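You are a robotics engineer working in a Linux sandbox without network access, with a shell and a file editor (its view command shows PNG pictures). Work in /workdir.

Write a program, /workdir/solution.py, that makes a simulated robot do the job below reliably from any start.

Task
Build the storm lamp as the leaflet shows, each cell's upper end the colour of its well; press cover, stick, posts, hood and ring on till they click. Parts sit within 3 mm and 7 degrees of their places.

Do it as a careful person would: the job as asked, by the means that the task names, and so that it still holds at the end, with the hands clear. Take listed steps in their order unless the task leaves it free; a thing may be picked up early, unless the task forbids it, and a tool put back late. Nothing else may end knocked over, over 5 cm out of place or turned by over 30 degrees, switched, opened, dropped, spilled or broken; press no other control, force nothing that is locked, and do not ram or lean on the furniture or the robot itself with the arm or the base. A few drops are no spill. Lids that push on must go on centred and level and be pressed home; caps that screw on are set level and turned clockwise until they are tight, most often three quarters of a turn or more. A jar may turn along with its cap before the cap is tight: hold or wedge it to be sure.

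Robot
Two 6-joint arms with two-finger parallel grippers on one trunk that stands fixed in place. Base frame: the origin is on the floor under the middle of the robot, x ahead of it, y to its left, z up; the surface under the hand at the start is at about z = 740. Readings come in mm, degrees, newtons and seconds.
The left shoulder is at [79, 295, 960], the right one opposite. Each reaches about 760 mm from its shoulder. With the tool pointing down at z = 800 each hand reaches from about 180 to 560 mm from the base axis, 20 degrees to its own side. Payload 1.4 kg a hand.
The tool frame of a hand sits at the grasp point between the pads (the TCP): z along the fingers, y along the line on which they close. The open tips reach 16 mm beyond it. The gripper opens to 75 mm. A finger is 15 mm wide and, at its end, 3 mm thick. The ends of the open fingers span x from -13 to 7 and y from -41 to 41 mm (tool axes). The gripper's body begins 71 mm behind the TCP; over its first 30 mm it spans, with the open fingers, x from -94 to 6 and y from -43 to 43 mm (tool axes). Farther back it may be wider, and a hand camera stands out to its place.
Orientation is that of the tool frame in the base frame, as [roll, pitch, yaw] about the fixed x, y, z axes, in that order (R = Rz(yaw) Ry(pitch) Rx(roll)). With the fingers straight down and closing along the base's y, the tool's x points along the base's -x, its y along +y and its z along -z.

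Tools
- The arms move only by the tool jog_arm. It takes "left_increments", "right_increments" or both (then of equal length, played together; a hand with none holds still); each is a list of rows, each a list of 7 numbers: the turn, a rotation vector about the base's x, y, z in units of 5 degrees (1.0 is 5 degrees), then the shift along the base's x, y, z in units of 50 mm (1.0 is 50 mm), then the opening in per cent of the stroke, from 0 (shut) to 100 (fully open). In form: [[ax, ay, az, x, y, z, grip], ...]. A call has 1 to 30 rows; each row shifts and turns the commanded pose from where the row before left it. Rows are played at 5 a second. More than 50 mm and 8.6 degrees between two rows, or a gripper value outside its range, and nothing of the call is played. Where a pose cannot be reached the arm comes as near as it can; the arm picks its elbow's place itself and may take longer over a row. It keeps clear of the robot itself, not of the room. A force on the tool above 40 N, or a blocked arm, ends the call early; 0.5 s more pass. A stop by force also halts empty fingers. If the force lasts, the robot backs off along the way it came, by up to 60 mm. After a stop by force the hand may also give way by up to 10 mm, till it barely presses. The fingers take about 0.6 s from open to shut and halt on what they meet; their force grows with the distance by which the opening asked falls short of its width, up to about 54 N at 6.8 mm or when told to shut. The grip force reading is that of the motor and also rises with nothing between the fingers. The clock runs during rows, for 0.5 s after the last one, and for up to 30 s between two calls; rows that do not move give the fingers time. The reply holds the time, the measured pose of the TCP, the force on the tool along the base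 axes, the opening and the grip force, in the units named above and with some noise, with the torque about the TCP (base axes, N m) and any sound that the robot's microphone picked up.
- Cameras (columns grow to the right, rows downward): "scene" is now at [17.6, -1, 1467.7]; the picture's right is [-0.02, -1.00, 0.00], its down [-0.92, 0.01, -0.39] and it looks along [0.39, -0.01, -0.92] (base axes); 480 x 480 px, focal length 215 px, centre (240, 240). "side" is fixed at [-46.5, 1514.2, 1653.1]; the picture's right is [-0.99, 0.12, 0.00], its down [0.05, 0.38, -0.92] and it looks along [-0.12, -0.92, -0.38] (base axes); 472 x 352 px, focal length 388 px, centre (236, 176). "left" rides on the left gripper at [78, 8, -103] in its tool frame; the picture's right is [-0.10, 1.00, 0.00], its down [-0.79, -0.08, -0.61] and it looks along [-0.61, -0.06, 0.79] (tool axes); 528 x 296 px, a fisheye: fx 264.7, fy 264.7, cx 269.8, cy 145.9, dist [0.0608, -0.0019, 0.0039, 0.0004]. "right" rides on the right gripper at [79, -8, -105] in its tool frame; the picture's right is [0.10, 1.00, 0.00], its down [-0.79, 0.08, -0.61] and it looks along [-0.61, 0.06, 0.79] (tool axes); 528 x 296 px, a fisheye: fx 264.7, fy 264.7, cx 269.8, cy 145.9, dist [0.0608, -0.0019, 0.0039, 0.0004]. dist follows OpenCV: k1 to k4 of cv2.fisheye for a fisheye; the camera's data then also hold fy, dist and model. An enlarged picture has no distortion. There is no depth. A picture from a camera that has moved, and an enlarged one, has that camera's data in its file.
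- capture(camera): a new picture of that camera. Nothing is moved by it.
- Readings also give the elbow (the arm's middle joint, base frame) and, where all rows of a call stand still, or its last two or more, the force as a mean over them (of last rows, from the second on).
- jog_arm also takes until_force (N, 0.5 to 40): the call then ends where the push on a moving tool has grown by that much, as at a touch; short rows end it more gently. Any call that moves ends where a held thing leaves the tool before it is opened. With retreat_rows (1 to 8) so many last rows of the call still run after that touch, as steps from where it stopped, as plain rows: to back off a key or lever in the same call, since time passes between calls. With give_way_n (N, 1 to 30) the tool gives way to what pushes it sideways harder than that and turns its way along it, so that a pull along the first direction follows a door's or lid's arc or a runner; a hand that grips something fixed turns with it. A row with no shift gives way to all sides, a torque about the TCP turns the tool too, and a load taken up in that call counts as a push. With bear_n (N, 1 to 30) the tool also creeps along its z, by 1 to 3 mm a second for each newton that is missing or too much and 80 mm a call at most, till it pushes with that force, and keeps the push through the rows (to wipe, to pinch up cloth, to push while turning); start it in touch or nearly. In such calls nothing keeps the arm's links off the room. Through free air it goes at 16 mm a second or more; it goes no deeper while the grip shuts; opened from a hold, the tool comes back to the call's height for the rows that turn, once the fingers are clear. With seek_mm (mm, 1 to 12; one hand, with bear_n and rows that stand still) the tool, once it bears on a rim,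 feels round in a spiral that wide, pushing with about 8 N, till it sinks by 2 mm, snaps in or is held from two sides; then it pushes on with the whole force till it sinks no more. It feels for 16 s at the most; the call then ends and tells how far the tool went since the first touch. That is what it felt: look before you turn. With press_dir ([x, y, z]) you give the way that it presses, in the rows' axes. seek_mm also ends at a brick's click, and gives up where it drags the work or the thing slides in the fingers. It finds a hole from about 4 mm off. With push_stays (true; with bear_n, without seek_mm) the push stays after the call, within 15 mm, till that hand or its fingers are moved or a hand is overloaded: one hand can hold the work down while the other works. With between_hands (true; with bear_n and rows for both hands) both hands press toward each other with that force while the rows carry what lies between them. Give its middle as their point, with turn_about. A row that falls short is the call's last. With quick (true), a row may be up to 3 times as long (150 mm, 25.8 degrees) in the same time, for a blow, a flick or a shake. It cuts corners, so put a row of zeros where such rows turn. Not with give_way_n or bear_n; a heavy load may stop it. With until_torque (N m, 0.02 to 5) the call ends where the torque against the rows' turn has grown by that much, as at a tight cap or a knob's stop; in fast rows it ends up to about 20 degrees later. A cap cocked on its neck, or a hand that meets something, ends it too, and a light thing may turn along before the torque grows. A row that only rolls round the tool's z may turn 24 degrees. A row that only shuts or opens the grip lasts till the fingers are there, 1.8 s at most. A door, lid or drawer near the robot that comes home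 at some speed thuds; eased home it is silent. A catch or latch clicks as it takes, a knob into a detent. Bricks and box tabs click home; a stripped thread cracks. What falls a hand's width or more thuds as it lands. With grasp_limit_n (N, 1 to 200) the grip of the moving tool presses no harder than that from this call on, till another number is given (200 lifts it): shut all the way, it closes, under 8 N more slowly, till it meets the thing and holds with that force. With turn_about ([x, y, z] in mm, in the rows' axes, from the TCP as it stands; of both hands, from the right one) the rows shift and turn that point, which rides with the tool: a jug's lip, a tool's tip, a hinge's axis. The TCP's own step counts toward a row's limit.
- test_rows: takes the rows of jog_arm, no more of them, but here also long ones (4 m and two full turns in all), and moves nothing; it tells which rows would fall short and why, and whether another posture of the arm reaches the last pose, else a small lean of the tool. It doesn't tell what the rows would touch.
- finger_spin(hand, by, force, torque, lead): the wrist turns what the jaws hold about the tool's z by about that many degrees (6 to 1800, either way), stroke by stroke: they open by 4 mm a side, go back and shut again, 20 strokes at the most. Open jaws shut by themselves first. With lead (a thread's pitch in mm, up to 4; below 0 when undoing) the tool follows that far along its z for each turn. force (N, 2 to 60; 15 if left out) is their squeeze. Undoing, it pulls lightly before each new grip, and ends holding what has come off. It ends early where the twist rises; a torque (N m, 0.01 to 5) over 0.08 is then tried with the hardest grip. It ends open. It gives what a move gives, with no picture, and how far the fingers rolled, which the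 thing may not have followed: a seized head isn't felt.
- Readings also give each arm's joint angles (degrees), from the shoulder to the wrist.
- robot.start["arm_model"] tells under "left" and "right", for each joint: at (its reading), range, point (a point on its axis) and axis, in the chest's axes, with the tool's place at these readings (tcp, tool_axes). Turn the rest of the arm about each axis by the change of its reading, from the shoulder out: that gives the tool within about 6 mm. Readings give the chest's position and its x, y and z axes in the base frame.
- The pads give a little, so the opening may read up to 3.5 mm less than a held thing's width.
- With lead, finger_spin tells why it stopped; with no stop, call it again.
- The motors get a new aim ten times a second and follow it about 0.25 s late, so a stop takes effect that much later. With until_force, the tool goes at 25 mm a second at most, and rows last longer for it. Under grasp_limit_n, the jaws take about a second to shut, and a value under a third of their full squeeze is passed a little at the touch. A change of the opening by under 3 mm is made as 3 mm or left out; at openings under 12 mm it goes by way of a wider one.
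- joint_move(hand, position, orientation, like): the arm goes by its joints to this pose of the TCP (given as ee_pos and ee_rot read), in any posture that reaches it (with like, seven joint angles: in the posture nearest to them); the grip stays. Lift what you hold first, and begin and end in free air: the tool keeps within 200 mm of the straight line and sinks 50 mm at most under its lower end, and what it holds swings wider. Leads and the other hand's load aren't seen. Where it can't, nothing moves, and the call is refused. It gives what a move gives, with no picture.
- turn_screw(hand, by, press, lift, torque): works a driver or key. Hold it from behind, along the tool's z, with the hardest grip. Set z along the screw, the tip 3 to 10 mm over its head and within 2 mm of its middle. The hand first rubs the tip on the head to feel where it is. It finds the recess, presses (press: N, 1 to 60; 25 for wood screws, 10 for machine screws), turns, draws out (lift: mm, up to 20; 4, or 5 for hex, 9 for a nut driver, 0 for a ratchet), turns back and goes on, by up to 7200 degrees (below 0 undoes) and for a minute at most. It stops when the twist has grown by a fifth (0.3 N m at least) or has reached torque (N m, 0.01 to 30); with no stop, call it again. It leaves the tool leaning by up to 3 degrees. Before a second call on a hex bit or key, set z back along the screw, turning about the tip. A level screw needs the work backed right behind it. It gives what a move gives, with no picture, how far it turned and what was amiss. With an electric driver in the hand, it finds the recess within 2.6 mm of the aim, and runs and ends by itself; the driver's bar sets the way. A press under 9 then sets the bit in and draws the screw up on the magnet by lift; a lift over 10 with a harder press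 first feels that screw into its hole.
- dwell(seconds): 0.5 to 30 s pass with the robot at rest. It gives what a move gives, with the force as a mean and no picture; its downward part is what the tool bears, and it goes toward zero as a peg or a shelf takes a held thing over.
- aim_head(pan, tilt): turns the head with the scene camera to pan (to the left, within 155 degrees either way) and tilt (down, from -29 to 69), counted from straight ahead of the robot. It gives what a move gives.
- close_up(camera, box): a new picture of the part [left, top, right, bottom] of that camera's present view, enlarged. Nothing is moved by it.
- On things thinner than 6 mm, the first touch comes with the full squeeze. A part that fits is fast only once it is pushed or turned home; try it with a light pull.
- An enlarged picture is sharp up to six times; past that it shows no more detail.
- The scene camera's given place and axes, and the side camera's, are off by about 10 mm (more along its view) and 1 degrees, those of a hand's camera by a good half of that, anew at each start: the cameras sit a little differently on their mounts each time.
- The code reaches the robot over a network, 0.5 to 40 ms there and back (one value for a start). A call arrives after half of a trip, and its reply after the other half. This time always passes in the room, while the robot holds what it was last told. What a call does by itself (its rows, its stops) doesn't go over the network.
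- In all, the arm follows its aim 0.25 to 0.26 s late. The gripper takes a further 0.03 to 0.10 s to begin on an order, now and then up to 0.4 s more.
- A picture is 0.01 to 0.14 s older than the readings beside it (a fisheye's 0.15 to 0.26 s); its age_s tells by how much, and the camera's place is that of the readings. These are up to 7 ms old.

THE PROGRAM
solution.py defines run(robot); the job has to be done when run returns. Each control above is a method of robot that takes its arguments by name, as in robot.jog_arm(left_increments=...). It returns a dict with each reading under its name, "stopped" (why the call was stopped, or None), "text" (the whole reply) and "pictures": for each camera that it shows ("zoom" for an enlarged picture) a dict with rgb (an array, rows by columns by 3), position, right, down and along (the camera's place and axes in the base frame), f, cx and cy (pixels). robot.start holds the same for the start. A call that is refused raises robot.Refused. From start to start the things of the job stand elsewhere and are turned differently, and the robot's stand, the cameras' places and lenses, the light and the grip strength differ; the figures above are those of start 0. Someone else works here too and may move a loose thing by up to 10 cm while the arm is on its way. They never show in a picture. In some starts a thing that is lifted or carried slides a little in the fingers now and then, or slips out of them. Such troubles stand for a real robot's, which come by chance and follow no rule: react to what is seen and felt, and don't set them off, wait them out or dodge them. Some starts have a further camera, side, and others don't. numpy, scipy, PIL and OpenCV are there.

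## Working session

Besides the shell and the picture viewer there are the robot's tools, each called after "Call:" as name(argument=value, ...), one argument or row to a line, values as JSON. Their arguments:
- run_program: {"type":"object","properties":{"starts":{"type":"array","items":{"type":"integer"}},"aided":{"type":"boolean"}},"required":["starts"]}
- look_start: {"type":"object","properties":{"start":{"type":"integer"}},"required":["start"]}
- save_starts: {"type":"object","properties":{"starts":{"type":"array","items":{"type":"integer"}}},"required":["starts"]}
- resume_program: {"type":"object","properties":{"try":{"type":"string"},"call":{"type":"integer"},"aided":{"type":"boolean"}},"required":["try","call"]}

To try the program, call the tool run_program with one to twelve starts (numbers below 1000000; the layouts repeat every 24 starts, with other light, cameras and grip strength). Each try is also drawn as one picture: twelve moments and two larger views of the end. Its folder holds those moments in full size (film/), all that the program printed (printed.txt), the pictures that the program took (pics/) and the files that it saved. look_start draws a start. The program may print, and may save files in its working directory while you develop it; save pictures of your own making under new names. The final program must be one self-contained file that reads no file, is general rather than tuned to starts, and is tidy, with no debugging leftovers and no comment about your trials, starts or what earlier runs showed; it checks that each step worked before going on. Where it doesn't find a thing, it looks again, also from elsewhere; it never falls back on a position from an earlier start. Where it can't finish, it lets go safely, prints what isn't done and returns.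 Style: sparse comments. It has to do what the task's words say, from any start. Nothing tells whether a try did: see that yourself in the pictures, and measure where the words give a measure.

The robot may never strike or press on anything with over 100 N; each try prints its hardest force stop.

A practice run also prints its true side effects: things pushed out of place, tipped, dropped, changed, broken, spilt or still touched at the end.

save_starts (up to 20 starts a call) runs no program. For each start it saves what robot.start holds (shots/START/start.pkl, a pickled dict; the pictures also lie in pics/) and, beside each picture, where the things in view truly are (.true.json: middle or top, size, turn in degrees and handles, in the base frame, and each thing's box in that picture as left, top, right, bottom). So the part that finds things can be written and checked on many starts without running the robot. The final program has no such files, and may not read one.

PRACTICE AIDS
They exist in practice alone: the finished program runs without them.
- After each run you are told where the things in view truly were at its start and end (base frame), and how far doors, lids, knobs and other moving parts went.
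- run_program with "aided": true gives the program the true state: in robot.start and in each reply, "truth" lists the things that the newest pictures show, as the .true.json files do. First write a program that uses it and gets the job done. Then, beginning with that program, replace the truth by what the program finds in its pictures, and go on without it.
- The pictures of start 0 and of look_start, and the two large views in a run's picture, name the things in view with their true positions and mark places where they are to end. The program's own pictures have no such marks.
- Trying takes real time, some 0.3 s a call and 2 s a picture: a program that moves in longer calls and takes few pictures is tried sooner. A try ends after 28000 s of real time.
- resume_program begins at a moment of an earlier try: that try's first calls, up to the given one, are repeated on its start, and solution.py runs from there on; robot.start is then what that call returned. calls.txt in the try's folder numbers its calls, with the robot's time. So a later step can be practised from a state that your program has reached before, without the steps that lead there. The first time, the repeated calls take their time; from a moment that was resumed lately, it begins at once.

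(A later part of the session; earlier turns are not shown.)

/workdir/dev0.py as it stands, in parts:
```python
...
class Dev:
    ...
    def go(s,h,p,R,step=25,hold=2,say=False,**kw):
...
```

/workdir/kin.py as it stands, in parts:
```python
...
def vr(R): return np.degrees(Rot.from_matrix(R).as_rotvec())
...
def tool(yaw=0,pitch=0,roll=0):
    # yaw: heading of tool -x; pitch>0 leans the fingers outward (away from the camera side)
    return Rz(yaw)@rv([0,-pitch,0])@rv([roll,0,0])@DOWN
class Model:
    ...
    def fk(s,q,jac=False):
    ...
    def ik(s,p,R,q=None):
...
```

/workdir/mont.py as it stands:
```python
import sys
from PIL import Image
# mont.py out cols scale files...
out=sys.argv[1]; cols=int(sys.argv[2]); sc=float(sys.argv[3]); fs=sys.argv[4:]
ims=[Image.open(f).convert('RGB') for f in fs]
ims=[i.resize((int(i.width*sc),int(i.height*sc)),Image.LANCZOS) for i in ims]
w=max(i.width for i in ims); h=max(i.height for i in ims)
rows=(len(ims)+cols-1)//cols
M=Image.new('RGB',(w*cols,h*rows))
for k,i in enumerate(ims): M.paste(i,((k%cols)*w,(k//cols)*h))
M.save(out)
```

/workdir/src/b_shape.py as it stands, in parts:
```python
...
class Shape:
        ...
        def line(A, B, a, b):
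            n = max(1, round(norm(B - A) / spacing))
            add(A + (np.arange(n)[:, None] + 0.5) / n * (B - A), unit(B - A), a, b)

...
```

```bash
cd /workdir; ls pics start0/pics shots/0/pics runs/007_start0 runs/007_start0/pics | head -120; cat g3.py g4.py; cat shots/0/pics/*scene.true.json | head -c 5000
```

```text
pics:
a.png
b.png
c.png

runs/007_start0:
calls.txt
film
film.png
log.pkl
pics
printed.txt
solution.py

runs/007_start0/pics:
000_left.json
000_left.png
000_right.json
000_right.png
000_scene.json
000_scene.png
000_side.json
000_side.png
006_right.json
006_right.png
007_zoom.json
007_zoom.png
012_right.json
012_right.png
013_zoom.json
013_zoom.png
017_right.json
017_right.png
018_zoom.json
018_zoom.png
023_right.json
023_right.png
024_zoom.json
024_zoom.png
029_right.json
029_right.png
030_zoom.json
030_zoom.png
035_right.json
035_right.png
036_zoom.json
036_zoom.png
041_right.json
041_right.png
042_zoom.json
042_zoom.png
047_right.json
047_right.png
048_zoom.json
048_zoom.png
053_right.json
053_right.png
054_zoom.json
054_zoom.png
058_right.json
058_right.png
059_zoom.json
059_zoom.png
064_right.json
064_right.png
065_zoom.json
065_zoom.png
070_right.json
070_right.png
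071_zoom.json
071_zoom.png
076_right.json
076_right.png
077_zoom.json
077_zoom.png
081_right.json
081_right.png
082_zoom.json
082_zoom.png
087_right.json
087_right.png
088_zoom.json
088_zoom.png
095_left.json
095_left.png
096_zoom.json
096_zoom.png
101_left.json
101_left.png
102_zoom.json
102_zoom.png
106_left.json
106_left.png
107_zoom.json
107_zoom.png
112_left.json
112_left.png
113_zoom.json
113_zoom.png
118_left.json
118_left.png
119_zoom.json
119_zoom.png
124_left.json
124_left.png
125_zoom.json
125_zoom.png
129_left.json
129_left.png
130_zoom.json
130_zoom.png
135_left.json
135_left.png
136_zoom.json
136_zoom.png
141_left.json
141_left.png
142_zoom.json
142_zoom.png
146_left.json
from lib import *
log=pickle.load(open('runs/007_start0/log.pkl','rb'))
def pics(name): return [Picture(l[3]) for l in log if l[0]==name and l[2]=='zoom']
def scaled(T,s): return pose(T[:3,:3],T[:3,3]*s)
def run(name,build,par,W,fixed='',yaws=(0,),z=1.1,P=None,sig=(10,10,10,2,2,3),reach=35):
    V=[]; M=build(par); t=time.time()
    for pic in P or pics(name):
        c=search(pic,M,[scaled(inv(pic.read)@W@at(yaw=y),s) for y in yaws for s in (.94,.97,1,1.03,1.06)],reach)
        s=refine(pic,M,c[0][1],sig); V.append((pic,s.T)); print(round(c[0][0],2),round(s.score,2),end=' | ')
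    print(time.time()-t)
    par,Ts,q=bundle(build,par,[k for k in par if k not in fixed.split()],V); print(name,{k:round(float(v),2) for k,v in par.items()},q)
    for (pic,_),T in zip(V,Ts):
        C=W@inv(T); print('  cam true-read',C[:3,3]-pic.read[:3,3],turn_of(C[:3,:3]@pic.read[:3,:3].T))
    return [draw(v[0],[(build(par),T)],z) for v,T in zip(V,Ts)]
def base(p):
    S=[(0,0,(0,0,'Y',46,0,'Y',46,p['zs'],'Y',p['r2'],p['zs'],'Y',p['r2'],p['zc'],'Y',p['r3'],p['zt'],'Y',0,p['zt']))]
    for x in (1,-1):
        for y in (1,-1):
            c='R' if x*y<0 else 'K'
            S.append((x*p['w'],y*p['w'],(p['ro'],p['zt']+.05,c,p['ri'],p['zt']+.05,'-',0,p['zt']+.05)))
    return Shape(S)
def hood(p):
    S=[(0,0,(0,0,'Y',48,0,'Y',48,p['z0'],'Y',p['r1'],p['z1'],'Y',p['rc'],p['z1'],'Y',p['rk'],p['z2'],'Y',p['rk'],32,'Y',p['rh'],32,'Y',p['rb'],p['zb'],'-.',p['rb'],20))]
    for x in (1,-1): S.append((x*p['w'],0,(p['ro'],p['z1']+.05,'K',p['ri'],p['z1']+.05,'-',0,p['z1']+.05)))
    return Shape(S)
def refl(p): return Shape([(0,0,(0,0,'-',24.5,0,'-',24.5,p['z1'],'-',p['rk'],p['z2'],'-',p['rk'],26,'W',p['ri'],26,'-.',p['ri'],0))])
if __name__=='__main__':
    a=run('base',base,dict(zs=25,r2=42.7,zc=31.5,r3=41.7,zt=33,w=18.7,ro=15.6,ri=14.2),at(275,5,740,101),yaws=(0,-4))
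    a+=run('hood',hood,dict(z0=5,r1=47,z1=6,rc=31,rk=19,z2=16,rh=6.6,rb=5.1,zb=30.5,w=40,ro=7.3,ri=3.5),at(391,-139,740,-43),yaws=(0,-4))
    a+=run('refl',refl,dict(z1=2,rk=15,z2=14,ri=11.7),at(318,-307,740))
    save(a)
from g3 import *
def cell(p): return Shape([(0,0,(0,0,'K',p['rc'],0,'K',13,p['c'],'K',13,p['zk'],'B',13,p['zr'],'R',13,p['h']-p['c'],'R',p['rc'],p['h'],'R',p['rb'],p['h'],'W',0,p['h']))])
def cellb(p): return Shape([(0,0,(0,0,'R',p['rc'],0,'R',13,p['c'],'R',13,p['zr'],'B',13,p['zk'],'K',13,p['h']-p['c'],'K',p['rc'],p['h'],'K',p['rb'],p['h'],'W',0,p['h']))])
def globe(p): return Shape([(0,0,(p['ri'],0,'-',28.5,0,'-',28.5,89,'W',p['ri'],89,'-.',p['ri'],0))])
def post(p): return Shape([(0,0,(0,9,'-',5,9,'-',5,p['z1'],'-',p['r'],p['z1'],'-',p['r'],p['z2'],'-',p['r2'],98,'W',0,98))])
def stick(p):
    o=[0,12,'-',8,12]
    for i in range(4): o+=['-',8,p['z0']+i*p['dz'],'Y',8,p['z0']+i*p['dz']+p['b']]
    return Shape([(0,0,(*o,'-',8,p['z1'],'W',p['r'],70,'W',0,70))])
def ring(p): return Shape([(0,0,(0,0,'K',p['r0'],0,'K',p['r1'],p['c'],'K',p['r1'],p['z1'],'K',10,p['z1'],'K',10,p['z2'],'K',0,p['z2']))],hoop=(p['h'],p['R'],p['w']))
if __name__=='__main__':
    a=run('cell',cell,dict(rc=12,c=1,zk=9,zr=38,h=50,rb=3.5),at(361,38,740),fixed='h',z=.8)
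    a+=run('cellb',cellb,dict(rc=12,c=1,zk=41,zr=12,h=50,rb=6),at(280,120,745),fixed='h zr',z=.8)
    a+=run('post',post,dict(z1=90,r=3.2,z2=97,r2=2.2),at(350,200,749),z=.8,reach=20)
    a+=run('stick',stick,dict(z0=32,dz=8,b=4,z1=67,r=5.5),at(415,200,746),z=.8,reach=20)
    W=at(230,290,748,51)@pose(turn([101,0,0]))@at(z=-32.5)
    a+=run('ring',ring,dict(r0=4,r1=5,c=1,z1=12,z2=24,h=42,R=20,w=3),W,z=.8,yaws=(0,))
    a+=run('globe',globe,dict(ri=26),at(406,-291,740),z=.8)[:2]
    save(a,cols=4)
{"time_s": 0.0, "things": [{"name": "lamp base", "centre": [274.0, 5.0, 757.0], "size": [92.0, 94.0, 34.0], "yaw": 101.0, "tilt": 0, "foot_top_z": [740.0, 774.0], "box": [223, 238, 250, 266]}, {"name": "lamp cell", "centre": [433.0, -7.0, 765.0], "size": [26.0, 26.0, 50.0], "yaw": -90.0, "tilt": 0, "foot_top_z": [740.0, 790.0], "box": [235, 204, 242, 217]}, {"name": "lamp cell", "centre": [361.0, 38.0, 765.0], "size": [26.0, 26.0, 50.0], "yaw": 112.0, "tilt": 0, "foot_top_z": [740.0, 790.0], "box": [223, 222, 231, 234]}, {"name": "lamp cell", "centre": [215.0, 120.0, 770.0], "size": [26.0, 26.0, 50.0], "yaw": 90.0, "tilt": 180, "foot_top_z": [745.0, 795.0], "box": [197, 263, 207, 274]}, {"name": "lamp cell", "centre": [280.0, 120.0, 770.0], "size": [26.0, 26.0, 50.0], "yaw": 90.0, "tilt": 180, "foot_top_z": [745.0, 795.0], "box": [197, 244, 207, 255]}, {"name": "reflector", "centre": [318.0, -307.0, 753.0], "size": [49.0, 49.0, 26.0], "yaw": 77.0, "tilt": 0, "foot_top_z": [740.0, 766.0], "box": [315, 232, 330, 246]}, {"name": "clear globe", "centre": [406.0, -291.0, 784.0], "size": [57.0, 57.0, 89.0], "yaw": -83.0, "tilt": 0, "foot_top_z": [740.0, 829.0], "box": [306, 199, 331, 225]}, {"name": "cell cover", "centre": [221.0, -185.0, 770.0], "size": [92.0, 92.0, 60.0], "yaw": -137.0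, "tilt": 0, "foot_top_z": [740.0, 800.0], "box": [279, 250, 309, 276]}, {"name": "light stick", "centre": [415.0, 200.0, 781.0], "size": [16.0, 16.0, 70.0], "yaw": -90.0, "tilt": 0, "foot_top_z": [746.0, 816.0], "box": [176, 207, 185, 219]}, {"name": "guard post", "centre": [350.0, 200.0, 798.0], "size": [10.0, 10.0, 98.0], "yaw": -90.0, "tilt": 0, "foot_top_z": [749.0, 847.0], "box": [173, 221, 183, 235]}, {"name": "guard post", "centre": [350.0, 120.0, 798.0], "size": [10.0, 10.0, 98.0], "yaw": -90.0, "tilt": 0, "foot_top_z": [749.0, 847.0], "box": [198, 220, 205, 234]}, {"name": "lamp hood", "centre": [391.0, -139.0, 756.0], "size": [95.0, 96.0, 32.0], "yaw": -43.0, "tilt": 0, "foot_top_z": [740.0, 772.0], "box": [261, 211, 287, 235]}, {"name": "carrying ring", "centre": [230.0, 290.0, 748.0], "size": [46.0, 20.0, 65.0], "yaw": 51.0, "tilt": 101, "foot_top_z": [731.0, 766.0], "box": [144, 260, 162, 275]}, {"name": "lamp parts board", "centre": [315.0, 160.0, 749.0], "size": [140.0, 260.0, 18.0], "yaw": -90.0, "tilt": 0, "foot_top_z": [740.0, 758.0], "box": [169, 209, 213, 279]}, {"name": "cross divider", "centre": [314.0, 485.0, 782.0], "size": [81.0, 4.0, 72.0], "yaw": -90.0, "tilt": 0, "foot_top_z": [746.0, 818.0], "box": [80, 238, 111, 246]}, {"name": "cross divider", "centre": [262.0, 485.0, 782.0], "size": [81.0, 4.0, 72.0], "yaw": -90.0, "tilt": 0, "foot_top_z": [746.0, 818.0], "box": [76, 253, 108, 260]}]}
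```

View /workdir/start0/pics/000_scene.png

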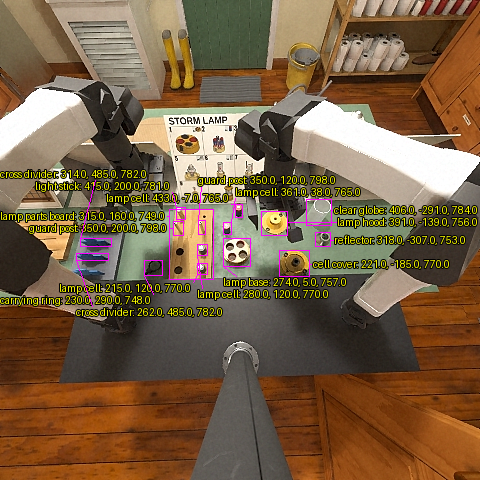

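```bash
cd /workdir; for d in runs/00[3-6]* runs/009* runs/010*; do echo $d; ls $d/pics | grep png | tr '\n' ' '; echo; done; cat runs/010_start0/printed.txt | head -40 | cut -c1-400
```

```text
runs/003_start0
000_left.png 000_right.png 000_scene.png 000_side.png 
runs/004_start0
000_left.png 000_right.png 000_scene.png 000_side.png 002_scene.png 003_zoom.png 004_zoom.png 005_zoom.png 006_zoom.png 007_zoom.png 008_zoom.png 009_zoom.png 
runs/005_start0
000_left.png 000_right.png 000_scene.png 000_side.png 003_right.png 004_zoom.png 005_zoom.png 006_zoom.png 007_zoom.png 041_right.png 042_zoom.png 044_right.png 045_zoom.png 
runs/006_start0
000_left.png 000_right.png 000_scene.png 000_side.png 
runs/009_start0
000_left.png 000_right.png 000_scene.png 000_side.png 002_zoom.png 005_zoom.png 007_zoom.png 
runs/010_start0
000_left.png 000_right.png 000_scene.png 000_side.png 005_zoom.png 006_zoom.png 
{'name': 'reflector', 'centre': [318.0, -307.0, 753.0], 'size': [49.0, 49.0, 26.0], 'yaw': 77.0, 'tilt': 0, 'foot_top_z': [740.0, 766.0]}
{'name': 'clear globe', 'centre': [406.0, -291.0, 784.0], 'size': [57.0, 57.0, 89.0], 'yaw': -83.0, 'tilt': 0, 'foot_top_z': [740.0, 829.0]}
{'name': 'cell cover', 'centre': [221.0, -185.0, 770.0], 'size': [92.0, 92.0, 60.0], 'yaw': -137.0, 'tilt': 0, 'foot_top_z': [740.0, 800.0]}
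{'name': 'light stick', 'centre': [415.0, 200.0, 781.0], 'size': [16.0, 16.0, 70.0], 'yaw': -90.0, 'tilt': 0, 'foot_top_z': [746.0, 816.0]}
{'name': 'guard post', 'centre': [350.0, 200.0, 798.0], 'size': [10.0, 10.0, 98.0], 'yaw': -90.0, 'tilt': 0, 'foot_top_z': [749.0, 847.0]}
{'name': 'guard post', 'centre': [350.0, 120.0, 798.0], 'size': [10.0, 10.0, 98.0], 'yaw': -90.0, 'tilt': 0, 'foot_top_z': [749.0, 847.0]}
{'name': 'carrying ring', 'centre': [230.0, 290.0, 748.0], 'size': [46.0, 20.0, 65.0], 'yaw': 51.0, 'tilt': 101, 'foot_top_z': [731.0, 766.0]}
{'name': 'cross divider', 'centre': [210.0, 485.0, 782.0], 'size': [81.0, 4.0, 72.0], 'yaw': -90.0, 'tilt': 0, 'foot_top_z': [746.0, 818.0]}
{'name': 'cross divider', 'centre': [262.0, 485.0, 782.0], 'size': [81.0, 4.0, 72.0], 'yaw': -90.0, 'tilt': 0, 'foot_top_z': [746.0, 818.0]}
{'name': 'cross divider', 'centre': [314.0, 485.0, 782.0], 'size': [81.0, 4.0, 72.0], 'yaw': -90.0, 'tilt': 0, 'foot_top_z': [746.0, 818.0]}
{'stopped': None, 'text': "left hand would fall short: row 2, 3, 4 (row 2: the arm would meet the robot's body; short by 57.0 mm and 0.0 degrees; no clear posture reaches the last pose from here)", 'left hand would fall short': "row 2, 3, 4 (row 2: the arm would meet the robot's body; short by 57.0 mm and 0.0 degrees; no clear posture reaches the last pose from here)"}
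{'stopped': None, 'text': "left hand would fall short: row 5 (row 5: the arm would meet the robot's body; short by 5.0 mm and 0.0 degrees; no clear posture reaches the last pose from here; it does with the tool turned by [-14.0, 6.0, 0.0] degrees about the base axes)", 'left hand would fall short': "row 5 (row 5: the arm would meet the robot's body; short by 5.0 mm and 0.0 degrees; no clear postur
{'stopped': None, 'text': 'every row is in reach', 'every row is in reach': ''}
```

```bash
cd /workdir; python3 mont.py pics/a.png 2 1.4 runs/005_start0/pics/004_zoom.png runs/005_start0/pics/005_zoom.png runs/005_start0/pics/006_zoom.png runs/005_start0/pics/007_zoom.png
```

```text
(no output)
```

View /workdir/pics/a.png

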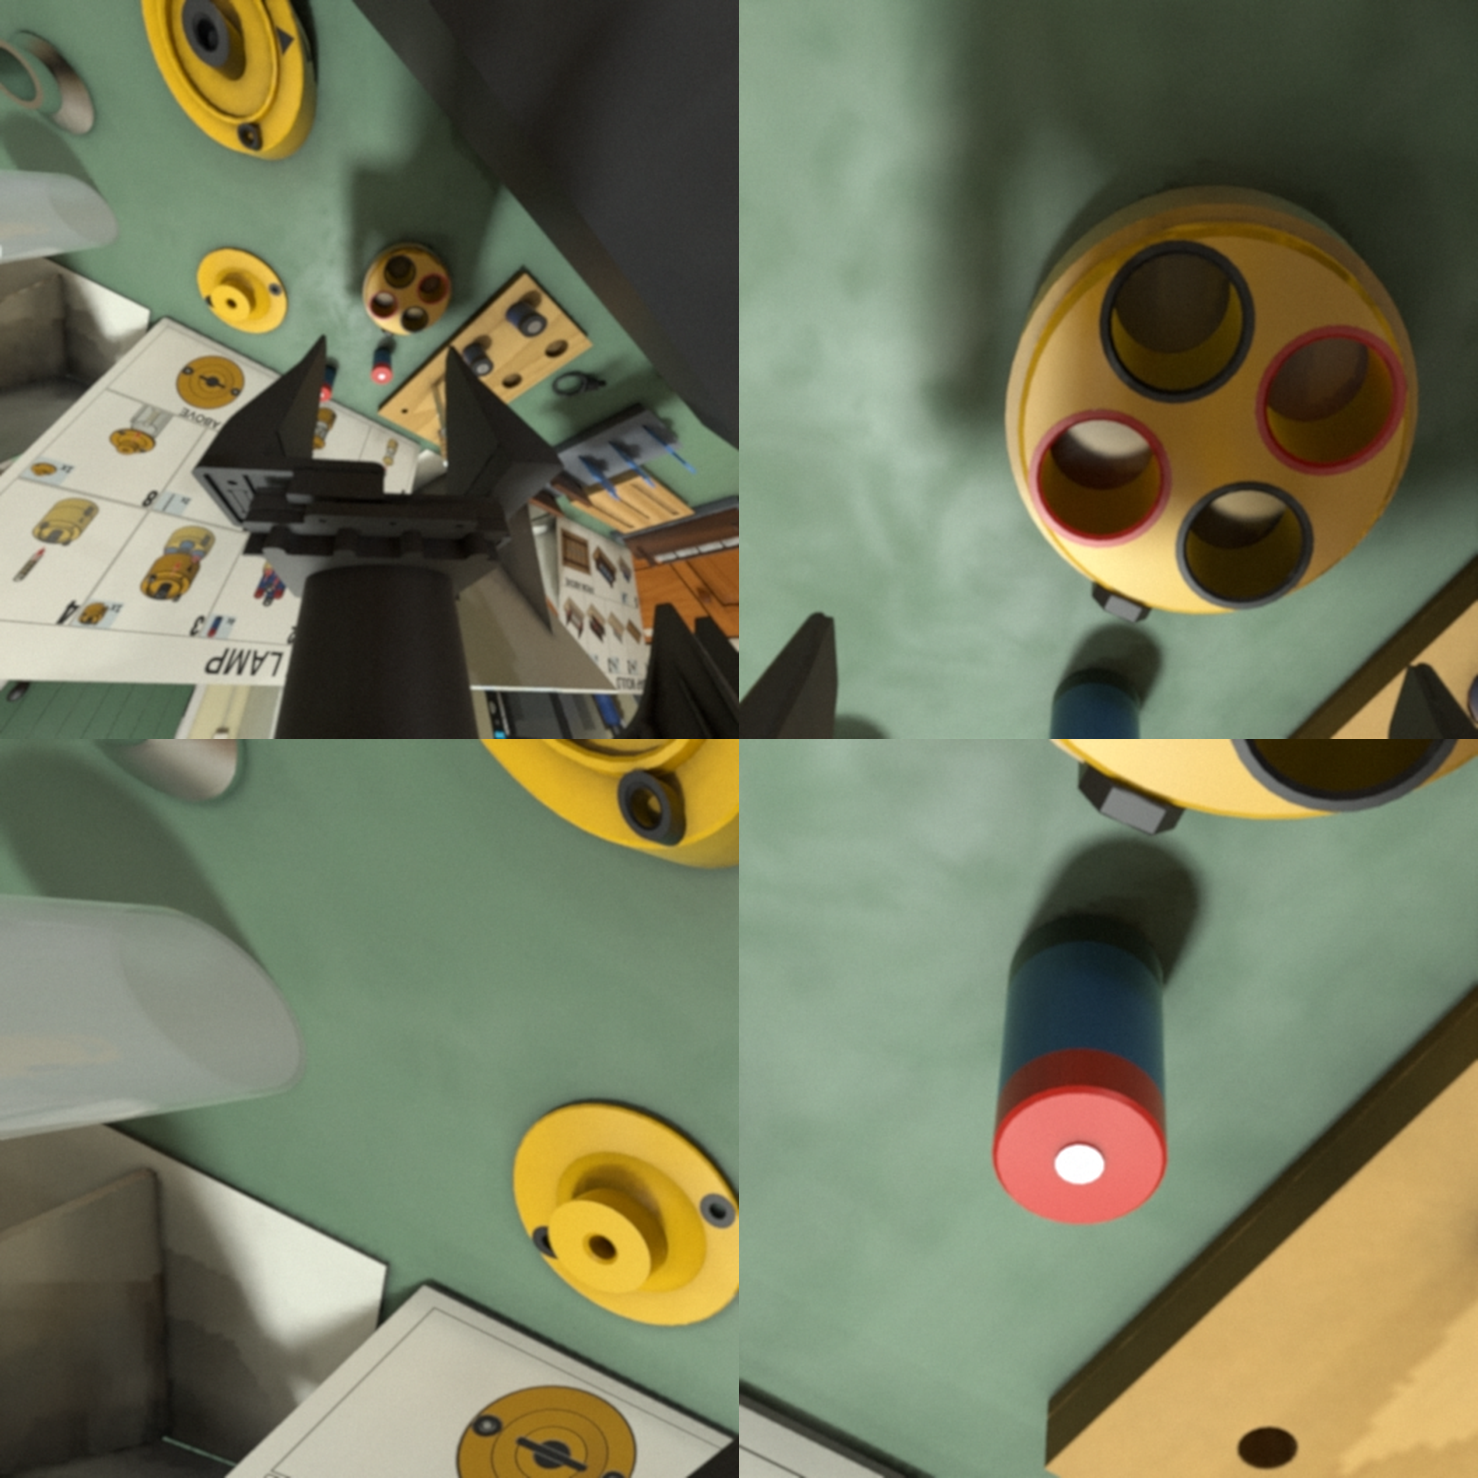

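```bash
cd /workdir; python3 mont.py pics/a.png 3 1.1 runs/004_start0/pics/00[3-8]_zoom.png
```

```text
(no output)
```

View /workdir/pics/a.png

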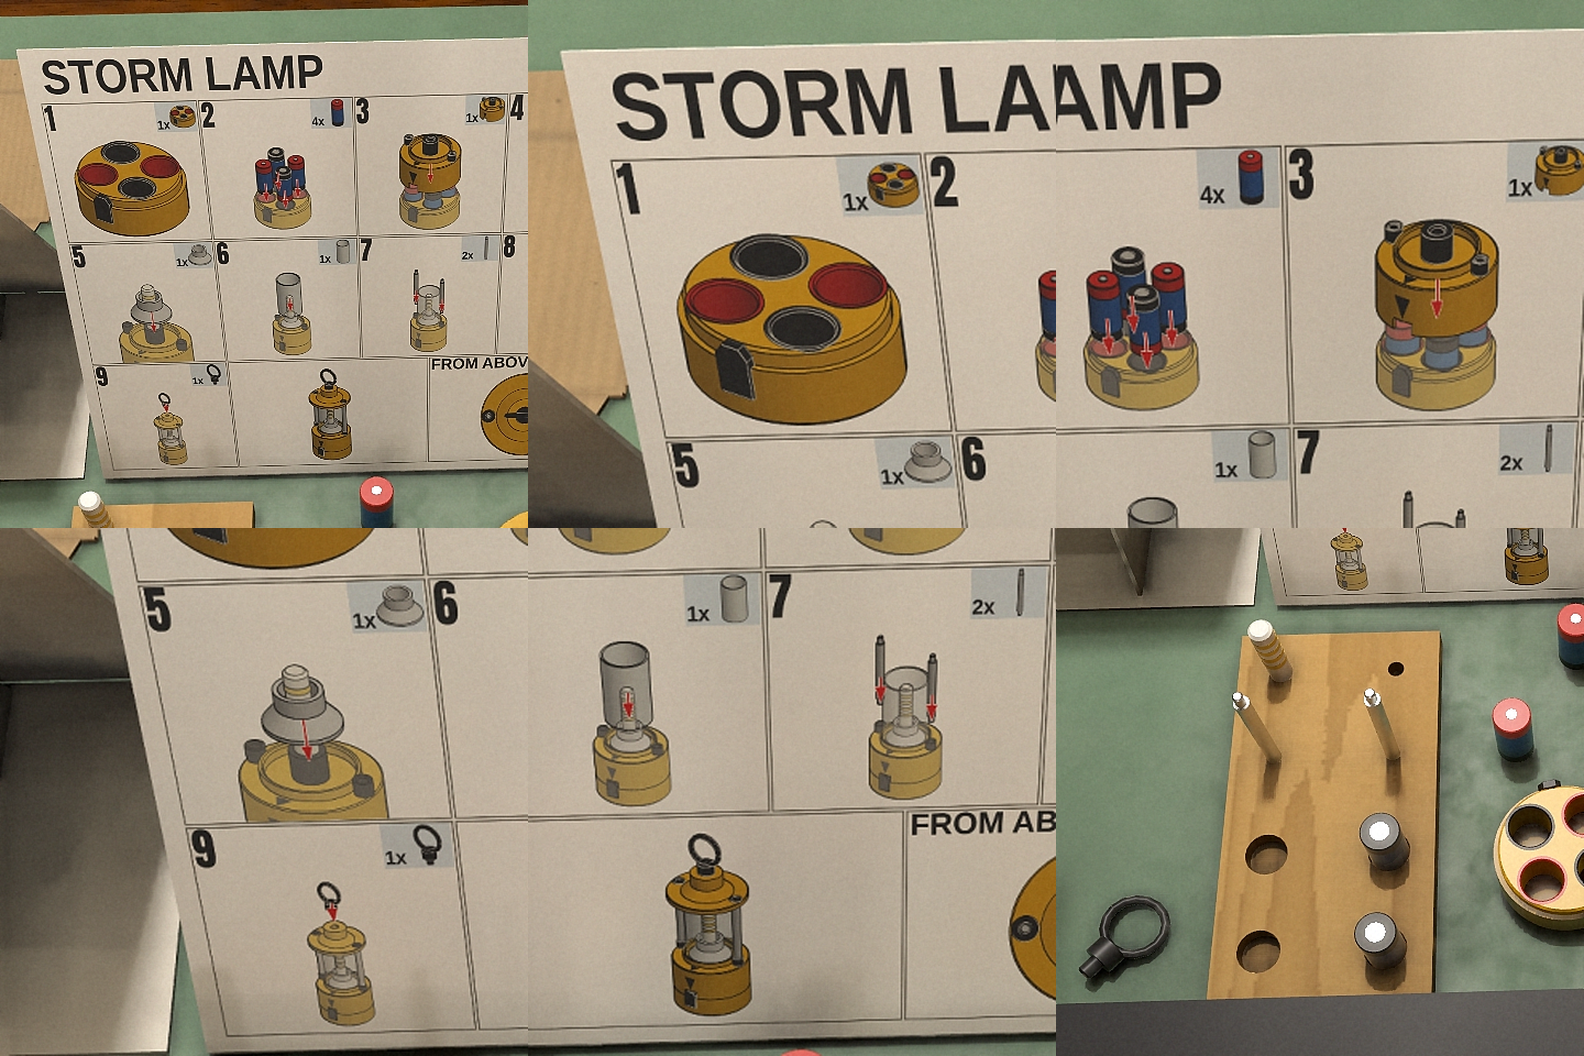

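```bash
cd /workdir; python3 - <<'E'
import pickle,numpy as np
np.set_printoptions(precision=2,suppress=True,linewidth=160)
s=pickle.load(open('shots/0/start.pkl','rb'))
for k,v in s['arm_model']['left'].items(): print(k,v)
print([k for k in s])
E
cat > solution.py <<'E'
import sys; sys.path.insert(0,'/workdir')
from dev0 import *
def run(robot):
    D=Dev(robot); h='right'; m=D.m[h]; rng=np.random.default_rng(1)
    D.go(h,[330,-150,930],tool(20))
    qc,_=m.ik(*D.cmd[h],D.q(h)); q0=qc.copy(); L=[]
    d=np.array([.55,1.2,1.2,.65,.7,.65])
    def send(path,hold):
        rows=[]
        for q in path:
            p,R=m.fk(q); rows.append(list(vr(R@D.cmd[h][1].T)/5)+list((p-D.cmd[h][0])/50)+[100]); D.cmd[h]=[p,R]
        r=robot.jog_arm(right_increments=rows+[[0]*6+[100]]*hold); D.last=r
        L.append((np.array(path),hold,{k:v for k,v in r.items() if k.startswith('right') or k in('time','stopped')}))
        if len(L)<3: print(r['text'])
    s=np.ones(6)
    send([qc],3)
    for i in range(130):
        q=D.q(h)
        s2=np.where(rng.random(6)<.5+.1*(q0-q),1,-1)
        dq=s2*np.exp(rng.uniform(np.log(.08),np.log(2.5),6))
        new=q+dq+s2*d
        n=[2,2,4,8][i%4]
        send([qc+(new-qc)*(k+1)/n for k in range(n)],[0,3,3][i%3]); qc=new
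        if i%10==0: send([qc],10)
    pickle.dump(L,open('log.pkl','wb'))
E
```

```text
at [13.02, 9.08, 0.0, 91.9, 78.96, 90.22, 12.67]
range [[-148.0, 173.0], [-88.0, 118.0], [0.0, 0.0], [2.0, 175.0], [-88.0, 88.0], [2.0, 178.0], [-118.0, 118.0]]
point [[60.0, 300.0, -40.9], [79.5, 295.5, 0.0], [79.5, 295.5, 0.0], [120.1, 286.1, 260.7], [365.5, 229.3, 272.9], [404.1, 220.4, 199.0], [365.7, 229.4, 163.7]]
axis [[0.0, 0.0, -1.0], [0.2253, 0.9743, 0.0], [0.0, 0.0, 0.0], [0.2253, 0.9743, 0.0], [0.2253, 0.9743, 0.0], [0.9743, -0.2253, 0.0012], [-0.002, -0.0035, 1.0]]
slides [False, False, False, False, False, False, False]
tcp [322.0, 230.2, 32.6]
tool_axes [[-1.0, 0.0061, -0.002], [0.0061, 1.0, 0.0035], [0.002, 0.0035, -1.0]]
['stopped', 'text', 'time', 'left_ee_pos', 'left_ee_rot', 'left_contact_force', 'left_torque', 'left_width', 'left_grasp_force', 'left_joint angles', 'left_elbow', 'right_ee_pos', 'right_ee_rot', 'right_contact_force', 'right_torque', 'right_width', 'right_grasp_force', 'right_joint angles', 'right_elbow', 'chest position', 'chest axes', 'head pan, tilt', 'pictures', 'arm_model']
```

Call:
run_program(
  starts=[0,3],
)

```text
start 0: the program ran to its end; ended at 264 s after 145 calls; force stops 0; side effects: none; picture: runs/011_start0/film.png
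truly, at the start (base frame, mm): lamp base middle [274.0, 5.0, 757.0], turned 101.0 degrees; lamp cell middle [433.0, -7.0, 765.0], turned -90.0 degrees; lamp cell middle [361.0, 38.0, 765.0], turned 112.0 degrees; lamp cell middle [215.0, 120.0, 770.0], turned 90.0 degrees; lamp cell middle [280.0, 120.0, 770.0], turned 90.0 degrees; reflector middle [318.0, -307.0, 753.0], turned 77.0 degrees; clear globe middle [406.0, -291.0, 784.0], turned -83.0 degrees; cell cover middle [221.0, -185.0, 770.0], turned -137.0 degrees; light stick middle [415.0, 200.0, 781.0], turned -90.0 degrees; guard post middle [350.0, 200.0, 798.0], turned -90.0 degrees; guard post middle [350.0, 120.0, 798.0], turned -90.0 degrees; lamp hood middle [391.0, -139.0, 756.0], turned -43.0 degrees; carrying ring middle [230.0, 290.0, 748.0], turned 51.0 degrees; lamp parts board middle [315.0, 160.0, 749.0], turned -90.0 degrees; cross divider middle [314.0, 485.0, 782.0], turned -90.0 degrees; cross divider middle [262.0, 485.0, 782.0], turned -90.0 degrees
truly, at the end (base frame, mm): lamp base middle [274.0, 5.0, 757.0], turned 101.0 degrees; lamp cell middle [433.0, -7.0, 765.0], turned -90.0 degrees; lamp cell middle [361.0, 38.0, 765.0], turned 112.0 degrees; lamp cell middle [215.0, 120.0, 770.0], turned 90.0 degrees; lamp cell middle [280.0, 120.0, 770.0], turned 90.0 degrees; reflector middle [318.0, -307.0, 753.0], turned 77.0 degrees; clear globe middle [406.0, -291.0, 784.0], turned -83.0 degrees; cell cover middle [221.0, -185.0, 770.0], turned -137.0 degrees; light stick middle [415.0, 200.0, 781.0], turned -90.0 degrees; guard post middle [350.0, 200.0, 798.0], turned -90.0 degrees; guard post middle [350.0, 120.0, 798.0], turned -90.0 degrees; lamp hood middle [391.0, -139.0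, 756.0], turned -43.0 degrees; carrying ring middle [230.0, 290.0, 748.0], turned 51.0 degrees; lamp parts board middle [315.0, 160.0, 749.0], turned -90.0 degrees; storm lamp leaflet middle [574.0, 2.0, 873.0], turned -90.0 degrees; cross divider middle [314.0, 485.0, 782.0], turned -90.0 degrees
time: 3.3
left_ee_pos: [322.0, 230.2, 992.5]
left_ee_rot: [179.8, 0.1, 179.7]
left_contact_force: [0.0, -0.5, -0.6]
left_mean force: [-0.01, 0.18, 0.1]
left_torque: [0.02, 0.0, 0.01]
left_width: 74.9
left_grasp_force: 0.1
left_joint angles: [13.0, 9.1, 0.0, 91.9, 78.9, 90.2, 12.7]
left_elbow: [120.0, 286.1, 1221.0]
right_ee_pos: [331.0, -148.2, 938.0]
right_ee_rot: [-179.9, 0.9, -160.1]
right_contact_force: [0.2, 0.9, 2.8]
right_mean force: [0.35, 1.32, 2.34]
right_torque: [-0.03, 0.02, -0.05]
right_width: 74.9
right_grasp_force: 0.1
right_joint angles: [28.2, 17.6, 0.0, 93.6, 67.9, 90.2, 8.3]
right_elbow: [148.1, -253.0, 1212.1]
right joints allow a turn about the tool's z of: [110.0, -130.0]
chest position: [-0.0, -0.1, 960.1]
chest axes: [[1.0, 0.0, 0.0], [0.0, 1.0, 0.0], [0.0, 0.0, 1.0]]
head pan, tilt: [-0.9, 67.3]
time: 4.2
left_ee_pos: [322.0, 230.2, 992.4]
left_ee_rot: [179.8, 0.1, 179.7]
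left_contact_force: [-0.4, 0.2, 0.3]
left_torque: [0.01, -0.01, 0.05]
left_width: 74.9
left_grasp_force: 0.0
left_joint angles: [13.0, 9.1, 0.0, 91.9, 78.9, 90.2, 12.7]
left_elbow: [120.0, 286.1, 1221.0]
right_ee_pos: [332.4, -158.3, 934.8]
right_ee_rot: [-178.8, 0.5, -162.0]
right_contact_force: [5.4, 3.6, 1.4]
right_torque: [0.03, 0.1, 0.04]
right_width: 74.9
right_grasp_force: 0.1
right_joint angles: [26.9, 17.5, 0.0, 94.5, 67.7, 91.2, 8.9]
right_elbow: [148.9, -254.9, 1212.0]
right joints allow a turn about the tool's z of: [110.0, -130.0]
chest position: [-0.0, -0.1, 960.1]
chest axes: [[1.0, 0.0, 0.0], [0.0, 1.0, 0.0], [0.0, 0.0, 1.0]]
head pan, tilt: [-0.9, 67.3]

start 3: the program ran to its end; ended at 260 s after 145 calls; force stops 0; side effects: none; picture: runs/011_start3/film.png
truly, at the start (base frame, mm): lamp base middle [276.0, -161.0, 757.0], turned -75.0 degrees; lamp cell middle [331.0, 100.0, 770.0], turned -12.0 degrees; lamp cell middle [398.0, 214.0, 765.0], turned -144.0 degrees; lamp cell middle [265.0, 20.0, 770.0], turned 90.0 degrees; lamp cell middle [330.0, 20.0, 770.0], turned 90.0 degrees; reflector middle [441.0, -73.0, 753.0], turned 115.0 degrees; clear globe middle [430.0, -352.0, 784.0], turned -114.0 degrees; cell cover middle [292.0, -368.0, 770.0], turned -61.0 degrees; light stick middle [465.0, 100.0, 781.0], turned -90.0 degrees; guard post middle [400.0, 100.0, 798.0], turned -90.0 degrees; guard post middle [400.0, 20.0, 798.0], turned -90.0 degrees; lamp hood middle [423.0, -205.0, 756.0], turned -110.0 degrees; carrying ring middle [246.0, 188.0, 748.0], turned -36.0 degrees; lamp parts board middle [365.0, 60.0, 749.0], turned -90.0 degrees; cross divider middle [312.0, 385.0, 782.0], turned -90.0 degrees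; cross divider middle [364.0, 385.0, 782.0], turned -90.0 degrees
truly, at the end (base frame, mm): lamp base middle [276.0, -161.0, 757.0], turned -75.0 degrees; lamp cell middle [331.0, 100.0, 770.0], turned -12.0 degrees; lamp cell middle [398.0, 214.0, 765.0], turned -144.0 degrees; lamp cell middle [265.0, 20.0, 770.0], turned 90.0 degrees; lamp cell middle [330.0, 20.0, 770.0], turned 90.0 degrees; reflector middle [441.0, -73.0, 753.0], turned 115.0 degrees; clear globe middle [430.0, -352.0, 784.0], turned -114.0 degrees; cell cover middle [292.0, -368.0, 770.0], turned -61.0 degrees; light stick middle [465.0, 100.0, 781.0], turned -90.0 degrees; guard post middle [400.0, 100.0, 798.0], turned -90.0 degrees; guard post middle [400.0, 20.0, 798.0], turned -90.0 degrees; lamp hood middle [423.0, -205.0, 756.0], turned -110.0 degrees; carrying ring middle [246.0, 188.0, 748.0], turned -36.0 degrees; lamp parts board middle [365.0, 60.0, 749.0], turned -90.0 degrees; storm lamp leaflet middle [624.0, -98.0, 873.0], turned -90.0 degrees; cross divider middle [312.0, 385.0, 782.0], turned -90.0 degrees
time: 3.1
left_ee_pos: [319.1, 93.0, 964.3]
left_ee_rot: [-179.1, 0.2, 178.9]
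left_contact_force: [0.5, -0.2, -0.1]
left_mean force: [-0.13, 0.02, 0.0]
left_torque: [0.0, 0.01, -0.01]
left_width: 74.9
left_grasp_force: 0.1
left_joint angles: [34.2, 20.6, 0.0, 83.8, 75.1, 89.4, 33.1]
left_elbow: [153.2, 237.0, 1207.1]
right_ee_pos: [323.3, -152.1, 931.2]
right_ee_rot: [179.3, -0.8, -160.9]
right_contact_force: [-4.0, -3.2, -2.0]
right_mean force: [-4.95, -2.77, -1.71]
right_torque: [0.03, 0.08, -0.08]
right_width: 74.9
right_grasp_force: 0.0
right_joint angles: [27.6, 17.5, 0.0, 95.6, 67.6, 89.2, 8.5]
right_elbow: [148.0, -254.0, 1211.9]
right joints allow a turn about the tool's z of: [110.0, -130.0]
chest position: [-0.1, -0.0, 960.1]
chest axes: [[1.0, 0.0, 0.0], [0.0, 1.0, 0.0], [0.0, 0.0, 1.0]]
head pan, tilt: [-15.9, 65.5]
time: 4.0
left_ee_pos: [319.1, 93.0, 964.3]
left_ee_rot: [-179.1, 0.2, 178.9]
left_contact_force: [0.2, 0.1, 0.3]
left_torque: [0.01, 0.01, -0.03]
left_width: 74.9
left_grasp_force: 0.0
left_joint angles: [34.2, 20.6, 0.0, 83.8, 75.1, 89.4, 33.1]
left_elbow: [153.2, 237.0, 1207.1]
right_ee_pos: [317.9, -149.3, 928.4]
right_ee_rot: [-179.7, -1.2, -159.7]
right_contact_force: [5.7, 1.2, 0.6]
right_torque: [0.02, 0.06, 0.08]
right_width: 74.9
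right_grasp_force: 0.0
right_joint angles: [29.1, 17.4, 0.0, 96.4, 67.5, 90.1, 8.8]
right_elbow: [147.0, -252.0, 1212.1]
right joints allow a turn about the tool's z of: [110.0, -130.0]
chest position: [-0.1, -0.0, 960.1]
chest axes: [[1.0, 0.0, 0.0], [0.0, 1.0, 0.0], [0.0, 0.0, 1.0]]
head pan, tilt: [-15.9, 65.5]
```

```bash
cd /workdir; cat > plot.py <<'E'
import numpy as np,cv2
def plot(panels,name='pics/a.png',cols=3,W=440,H=330):
    ims=[]
    for title,series in panels:
        im=np.full((H,W,3),255,np.uint8)
        X=np.concatenate([np.ravel(s[0]) for s in series]);Y=np.concatenate([np.ravel(s[1]) for s in series])
        x0,x1,y0,y1=X.min(),X.max()+1e-9,Y.min(),Y.max()+1e-9
        f=lambda x,y:(int(40+(x-x0)/(x1-x0)*(W-50)),int(H-22-(y-y0)/(y1-y0)*(H-45)))
        for a,b,ax in((x0,x1,0),(y0,y1,1)):
            st=10**np.floor(np.log10((b-a)/2.5)); st*=[1,2,5][min(2,int((b-a)/st/9))]
            for t in np.arange(np.ceil(a/st),b/st+1e-6)*st:
                p,q=(f(t,y0),f(t,y1)) if ax==0 else (f(x0,t),f(x1,t))
                cv2.line(im,p,q,(120,)*3 if abs(t)<1e-9 else (225,)*3); cv2.putText(im,'%g'%round(t,4),(p[0]-10,H-6) if ax==0 else (2,p[1]+4),0,.35,(0,0,0))
        for k,s in enumerate(series):
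            c=[(200,0,0),(0,0,220),(0,150,0),(0,140,255),(160,0,160),(0,0,0)][k%6]
            P=[f(x,y) for x,y in zip(s[0],s[1])]
            for p in P: cv2.circle(im,p,2,c,-1)
            if len(s)>2: cv2.polylines(im,[np.array(P)],False,c)
        cv2.putText(im,title,(45,14),0,.45,(0,0,0)); ims.append(im)
    while len(ims)%cols: ims.append(ims[0]*0+255)
    cv2.imwrite('/workdir/'+name,np.vstack([np.hstack(ims[i:i+cols]) for i in range(0,len(ims),cols)]))
E
cat > id1.py <<'E'
from kin import *; from plot import plot; import pickle
np.set_printoptions(precision=3,suppress=True,linewidth=160)
P=[[('J%d'%(j+1),[]) for j in range(6)] for _ in range(2)]
for s in (0,3):
    L=pickle.load(open(f'runs/011_start{s}/log.pkl','rb')); m=Model(pickle.load(open(f'shots/{s}/start.pkl','rb')),'right')
    C=np.array([l[0][-1] for l in L]); Q=np.array([np.array(l[2]['right_joint angles'])[[0,1,3,4,5,6]] for l in L]); hold=np.array([l[1] for l in L])
    tau=[]
    for l,q in zip(L,Q):
        J=m.fk(q,True)[2]; r=l[2]; F=np.array(r.get('right_mean force',r['right_contact_force']))
        tau.append(J[:3].T@F*180/np.pi/1000+J[3:].T@r['right_torque'])
    tau=np.array(tau); E=C-Q
    for j in range(6):
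        k=np.polyfit(E[:,j],tau[:,j],1); print(s,j,'kp Nm/rad',k[0]*57.3,'bias deg',-k[1]/k[0],'res deg',np.std(tau[:,j]-np.polyval(k,E[:,j]))/abs(k[0]))
        x=C[1:,j]-Q[:-1,j]
        P[0][j][1].append((x,E[1:,j]))
    print('creep',[ (Q[i]-Q[i-1]).round(1).tolist() for i in np.flatnonzero(hold==10)][:8])
plot(P[0],W=500,H=400)
E
python3 id1.py
```

```text
0 0 kp Nm/rad -31.9006395890758 bias deg 0.009849486381331932 res deg 0.19652884650157149
0 1 kp Nm/rad 0.5183678402963144 bias deg -23.309662258219465 res deg 72.78664376982073
0 2 kp Nm/rad -80.37478065606659 bias deg -0.18444145291268513 res deg 0.49505515780896453
0 3 kp Nm/rad 5.622245285496133 bias deg 0.8095297886317276 res deg 10.510697861048946
0 4 kp Nm/rad -3.793132214259602 bias deg 0.29475218865517244 res deg 2.383643169855603
0 5 kp Nm/rad -4.752027774996572 bias deg 0.13936717123036477 res deg 0.6177162607361267
creep [[-0.1, 0.0, 0.0, 0.0, 0.1, 0.1], [0.0, 0.0, 0.0, 0.0, 0.0, 0.0], [0.0, 0.0, 0.0, 0.0, 0.0, 0.0], [0.0, 0.0, -0.1, 0.0, -0.1, -0.1], [0.0, 0.0, 0.1, 0.0, 0.0, 0.0], [0.0, 0.0, 0.0, 0.0, 0.0, 0.0], [0.1, 0.0, -0.1, 0.1, 0.0, -0.2], [0.1, 0.0, -0.1, 0.0, 0.0, 0.0]]
3 0 kp Nm/rad -29.38092937840379 bias deg 0.17639153123212864 res deg 0.251338425271178
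3 1 kp Nm/rad -4.2043603903656575 bias deg 1.94280695670919 res deg 8.86933895871804
3 2 kp Nm/rad -74.74090665212736 bias deg -0.1906996464533268 res deg 0.5605984593460599
3 3 kp Nm/rad -0.8999145509418932 bias deg -10.011859690759794 res deg 62.31912064403339
3 4 kp Nm/rad -2.82244398543624 bias deg 0.21240011453387003 res deg 3.1180127751018585
3 5 kp Nm/rad -5.046165815108826 bias deg 0.2362881927692954 res deg 0.5907642773220789
creep [[0.0, 0.0, 0.0, 0.0, 0.1, 0.0], [0.0, -0.1, 0.0, 0.0, 0.0, 0.0], [0.0, 0.0, 0.0, 0.0, 0.0, 0.0], [0.0, 0.0, 0.0, -0.3, -0.1, -0.1], [0.0, 0.0, 0.0, 0.0, 0.0, 0.0], [0.0, 0.0, -0.1, 0.0, 0.0, 0.0], [0.0, 0.0, 0.0, 0.2, 0.0, -0.2], [0.0, 0.1, 0.0, 0.0, 0.0, 0.0]]
```

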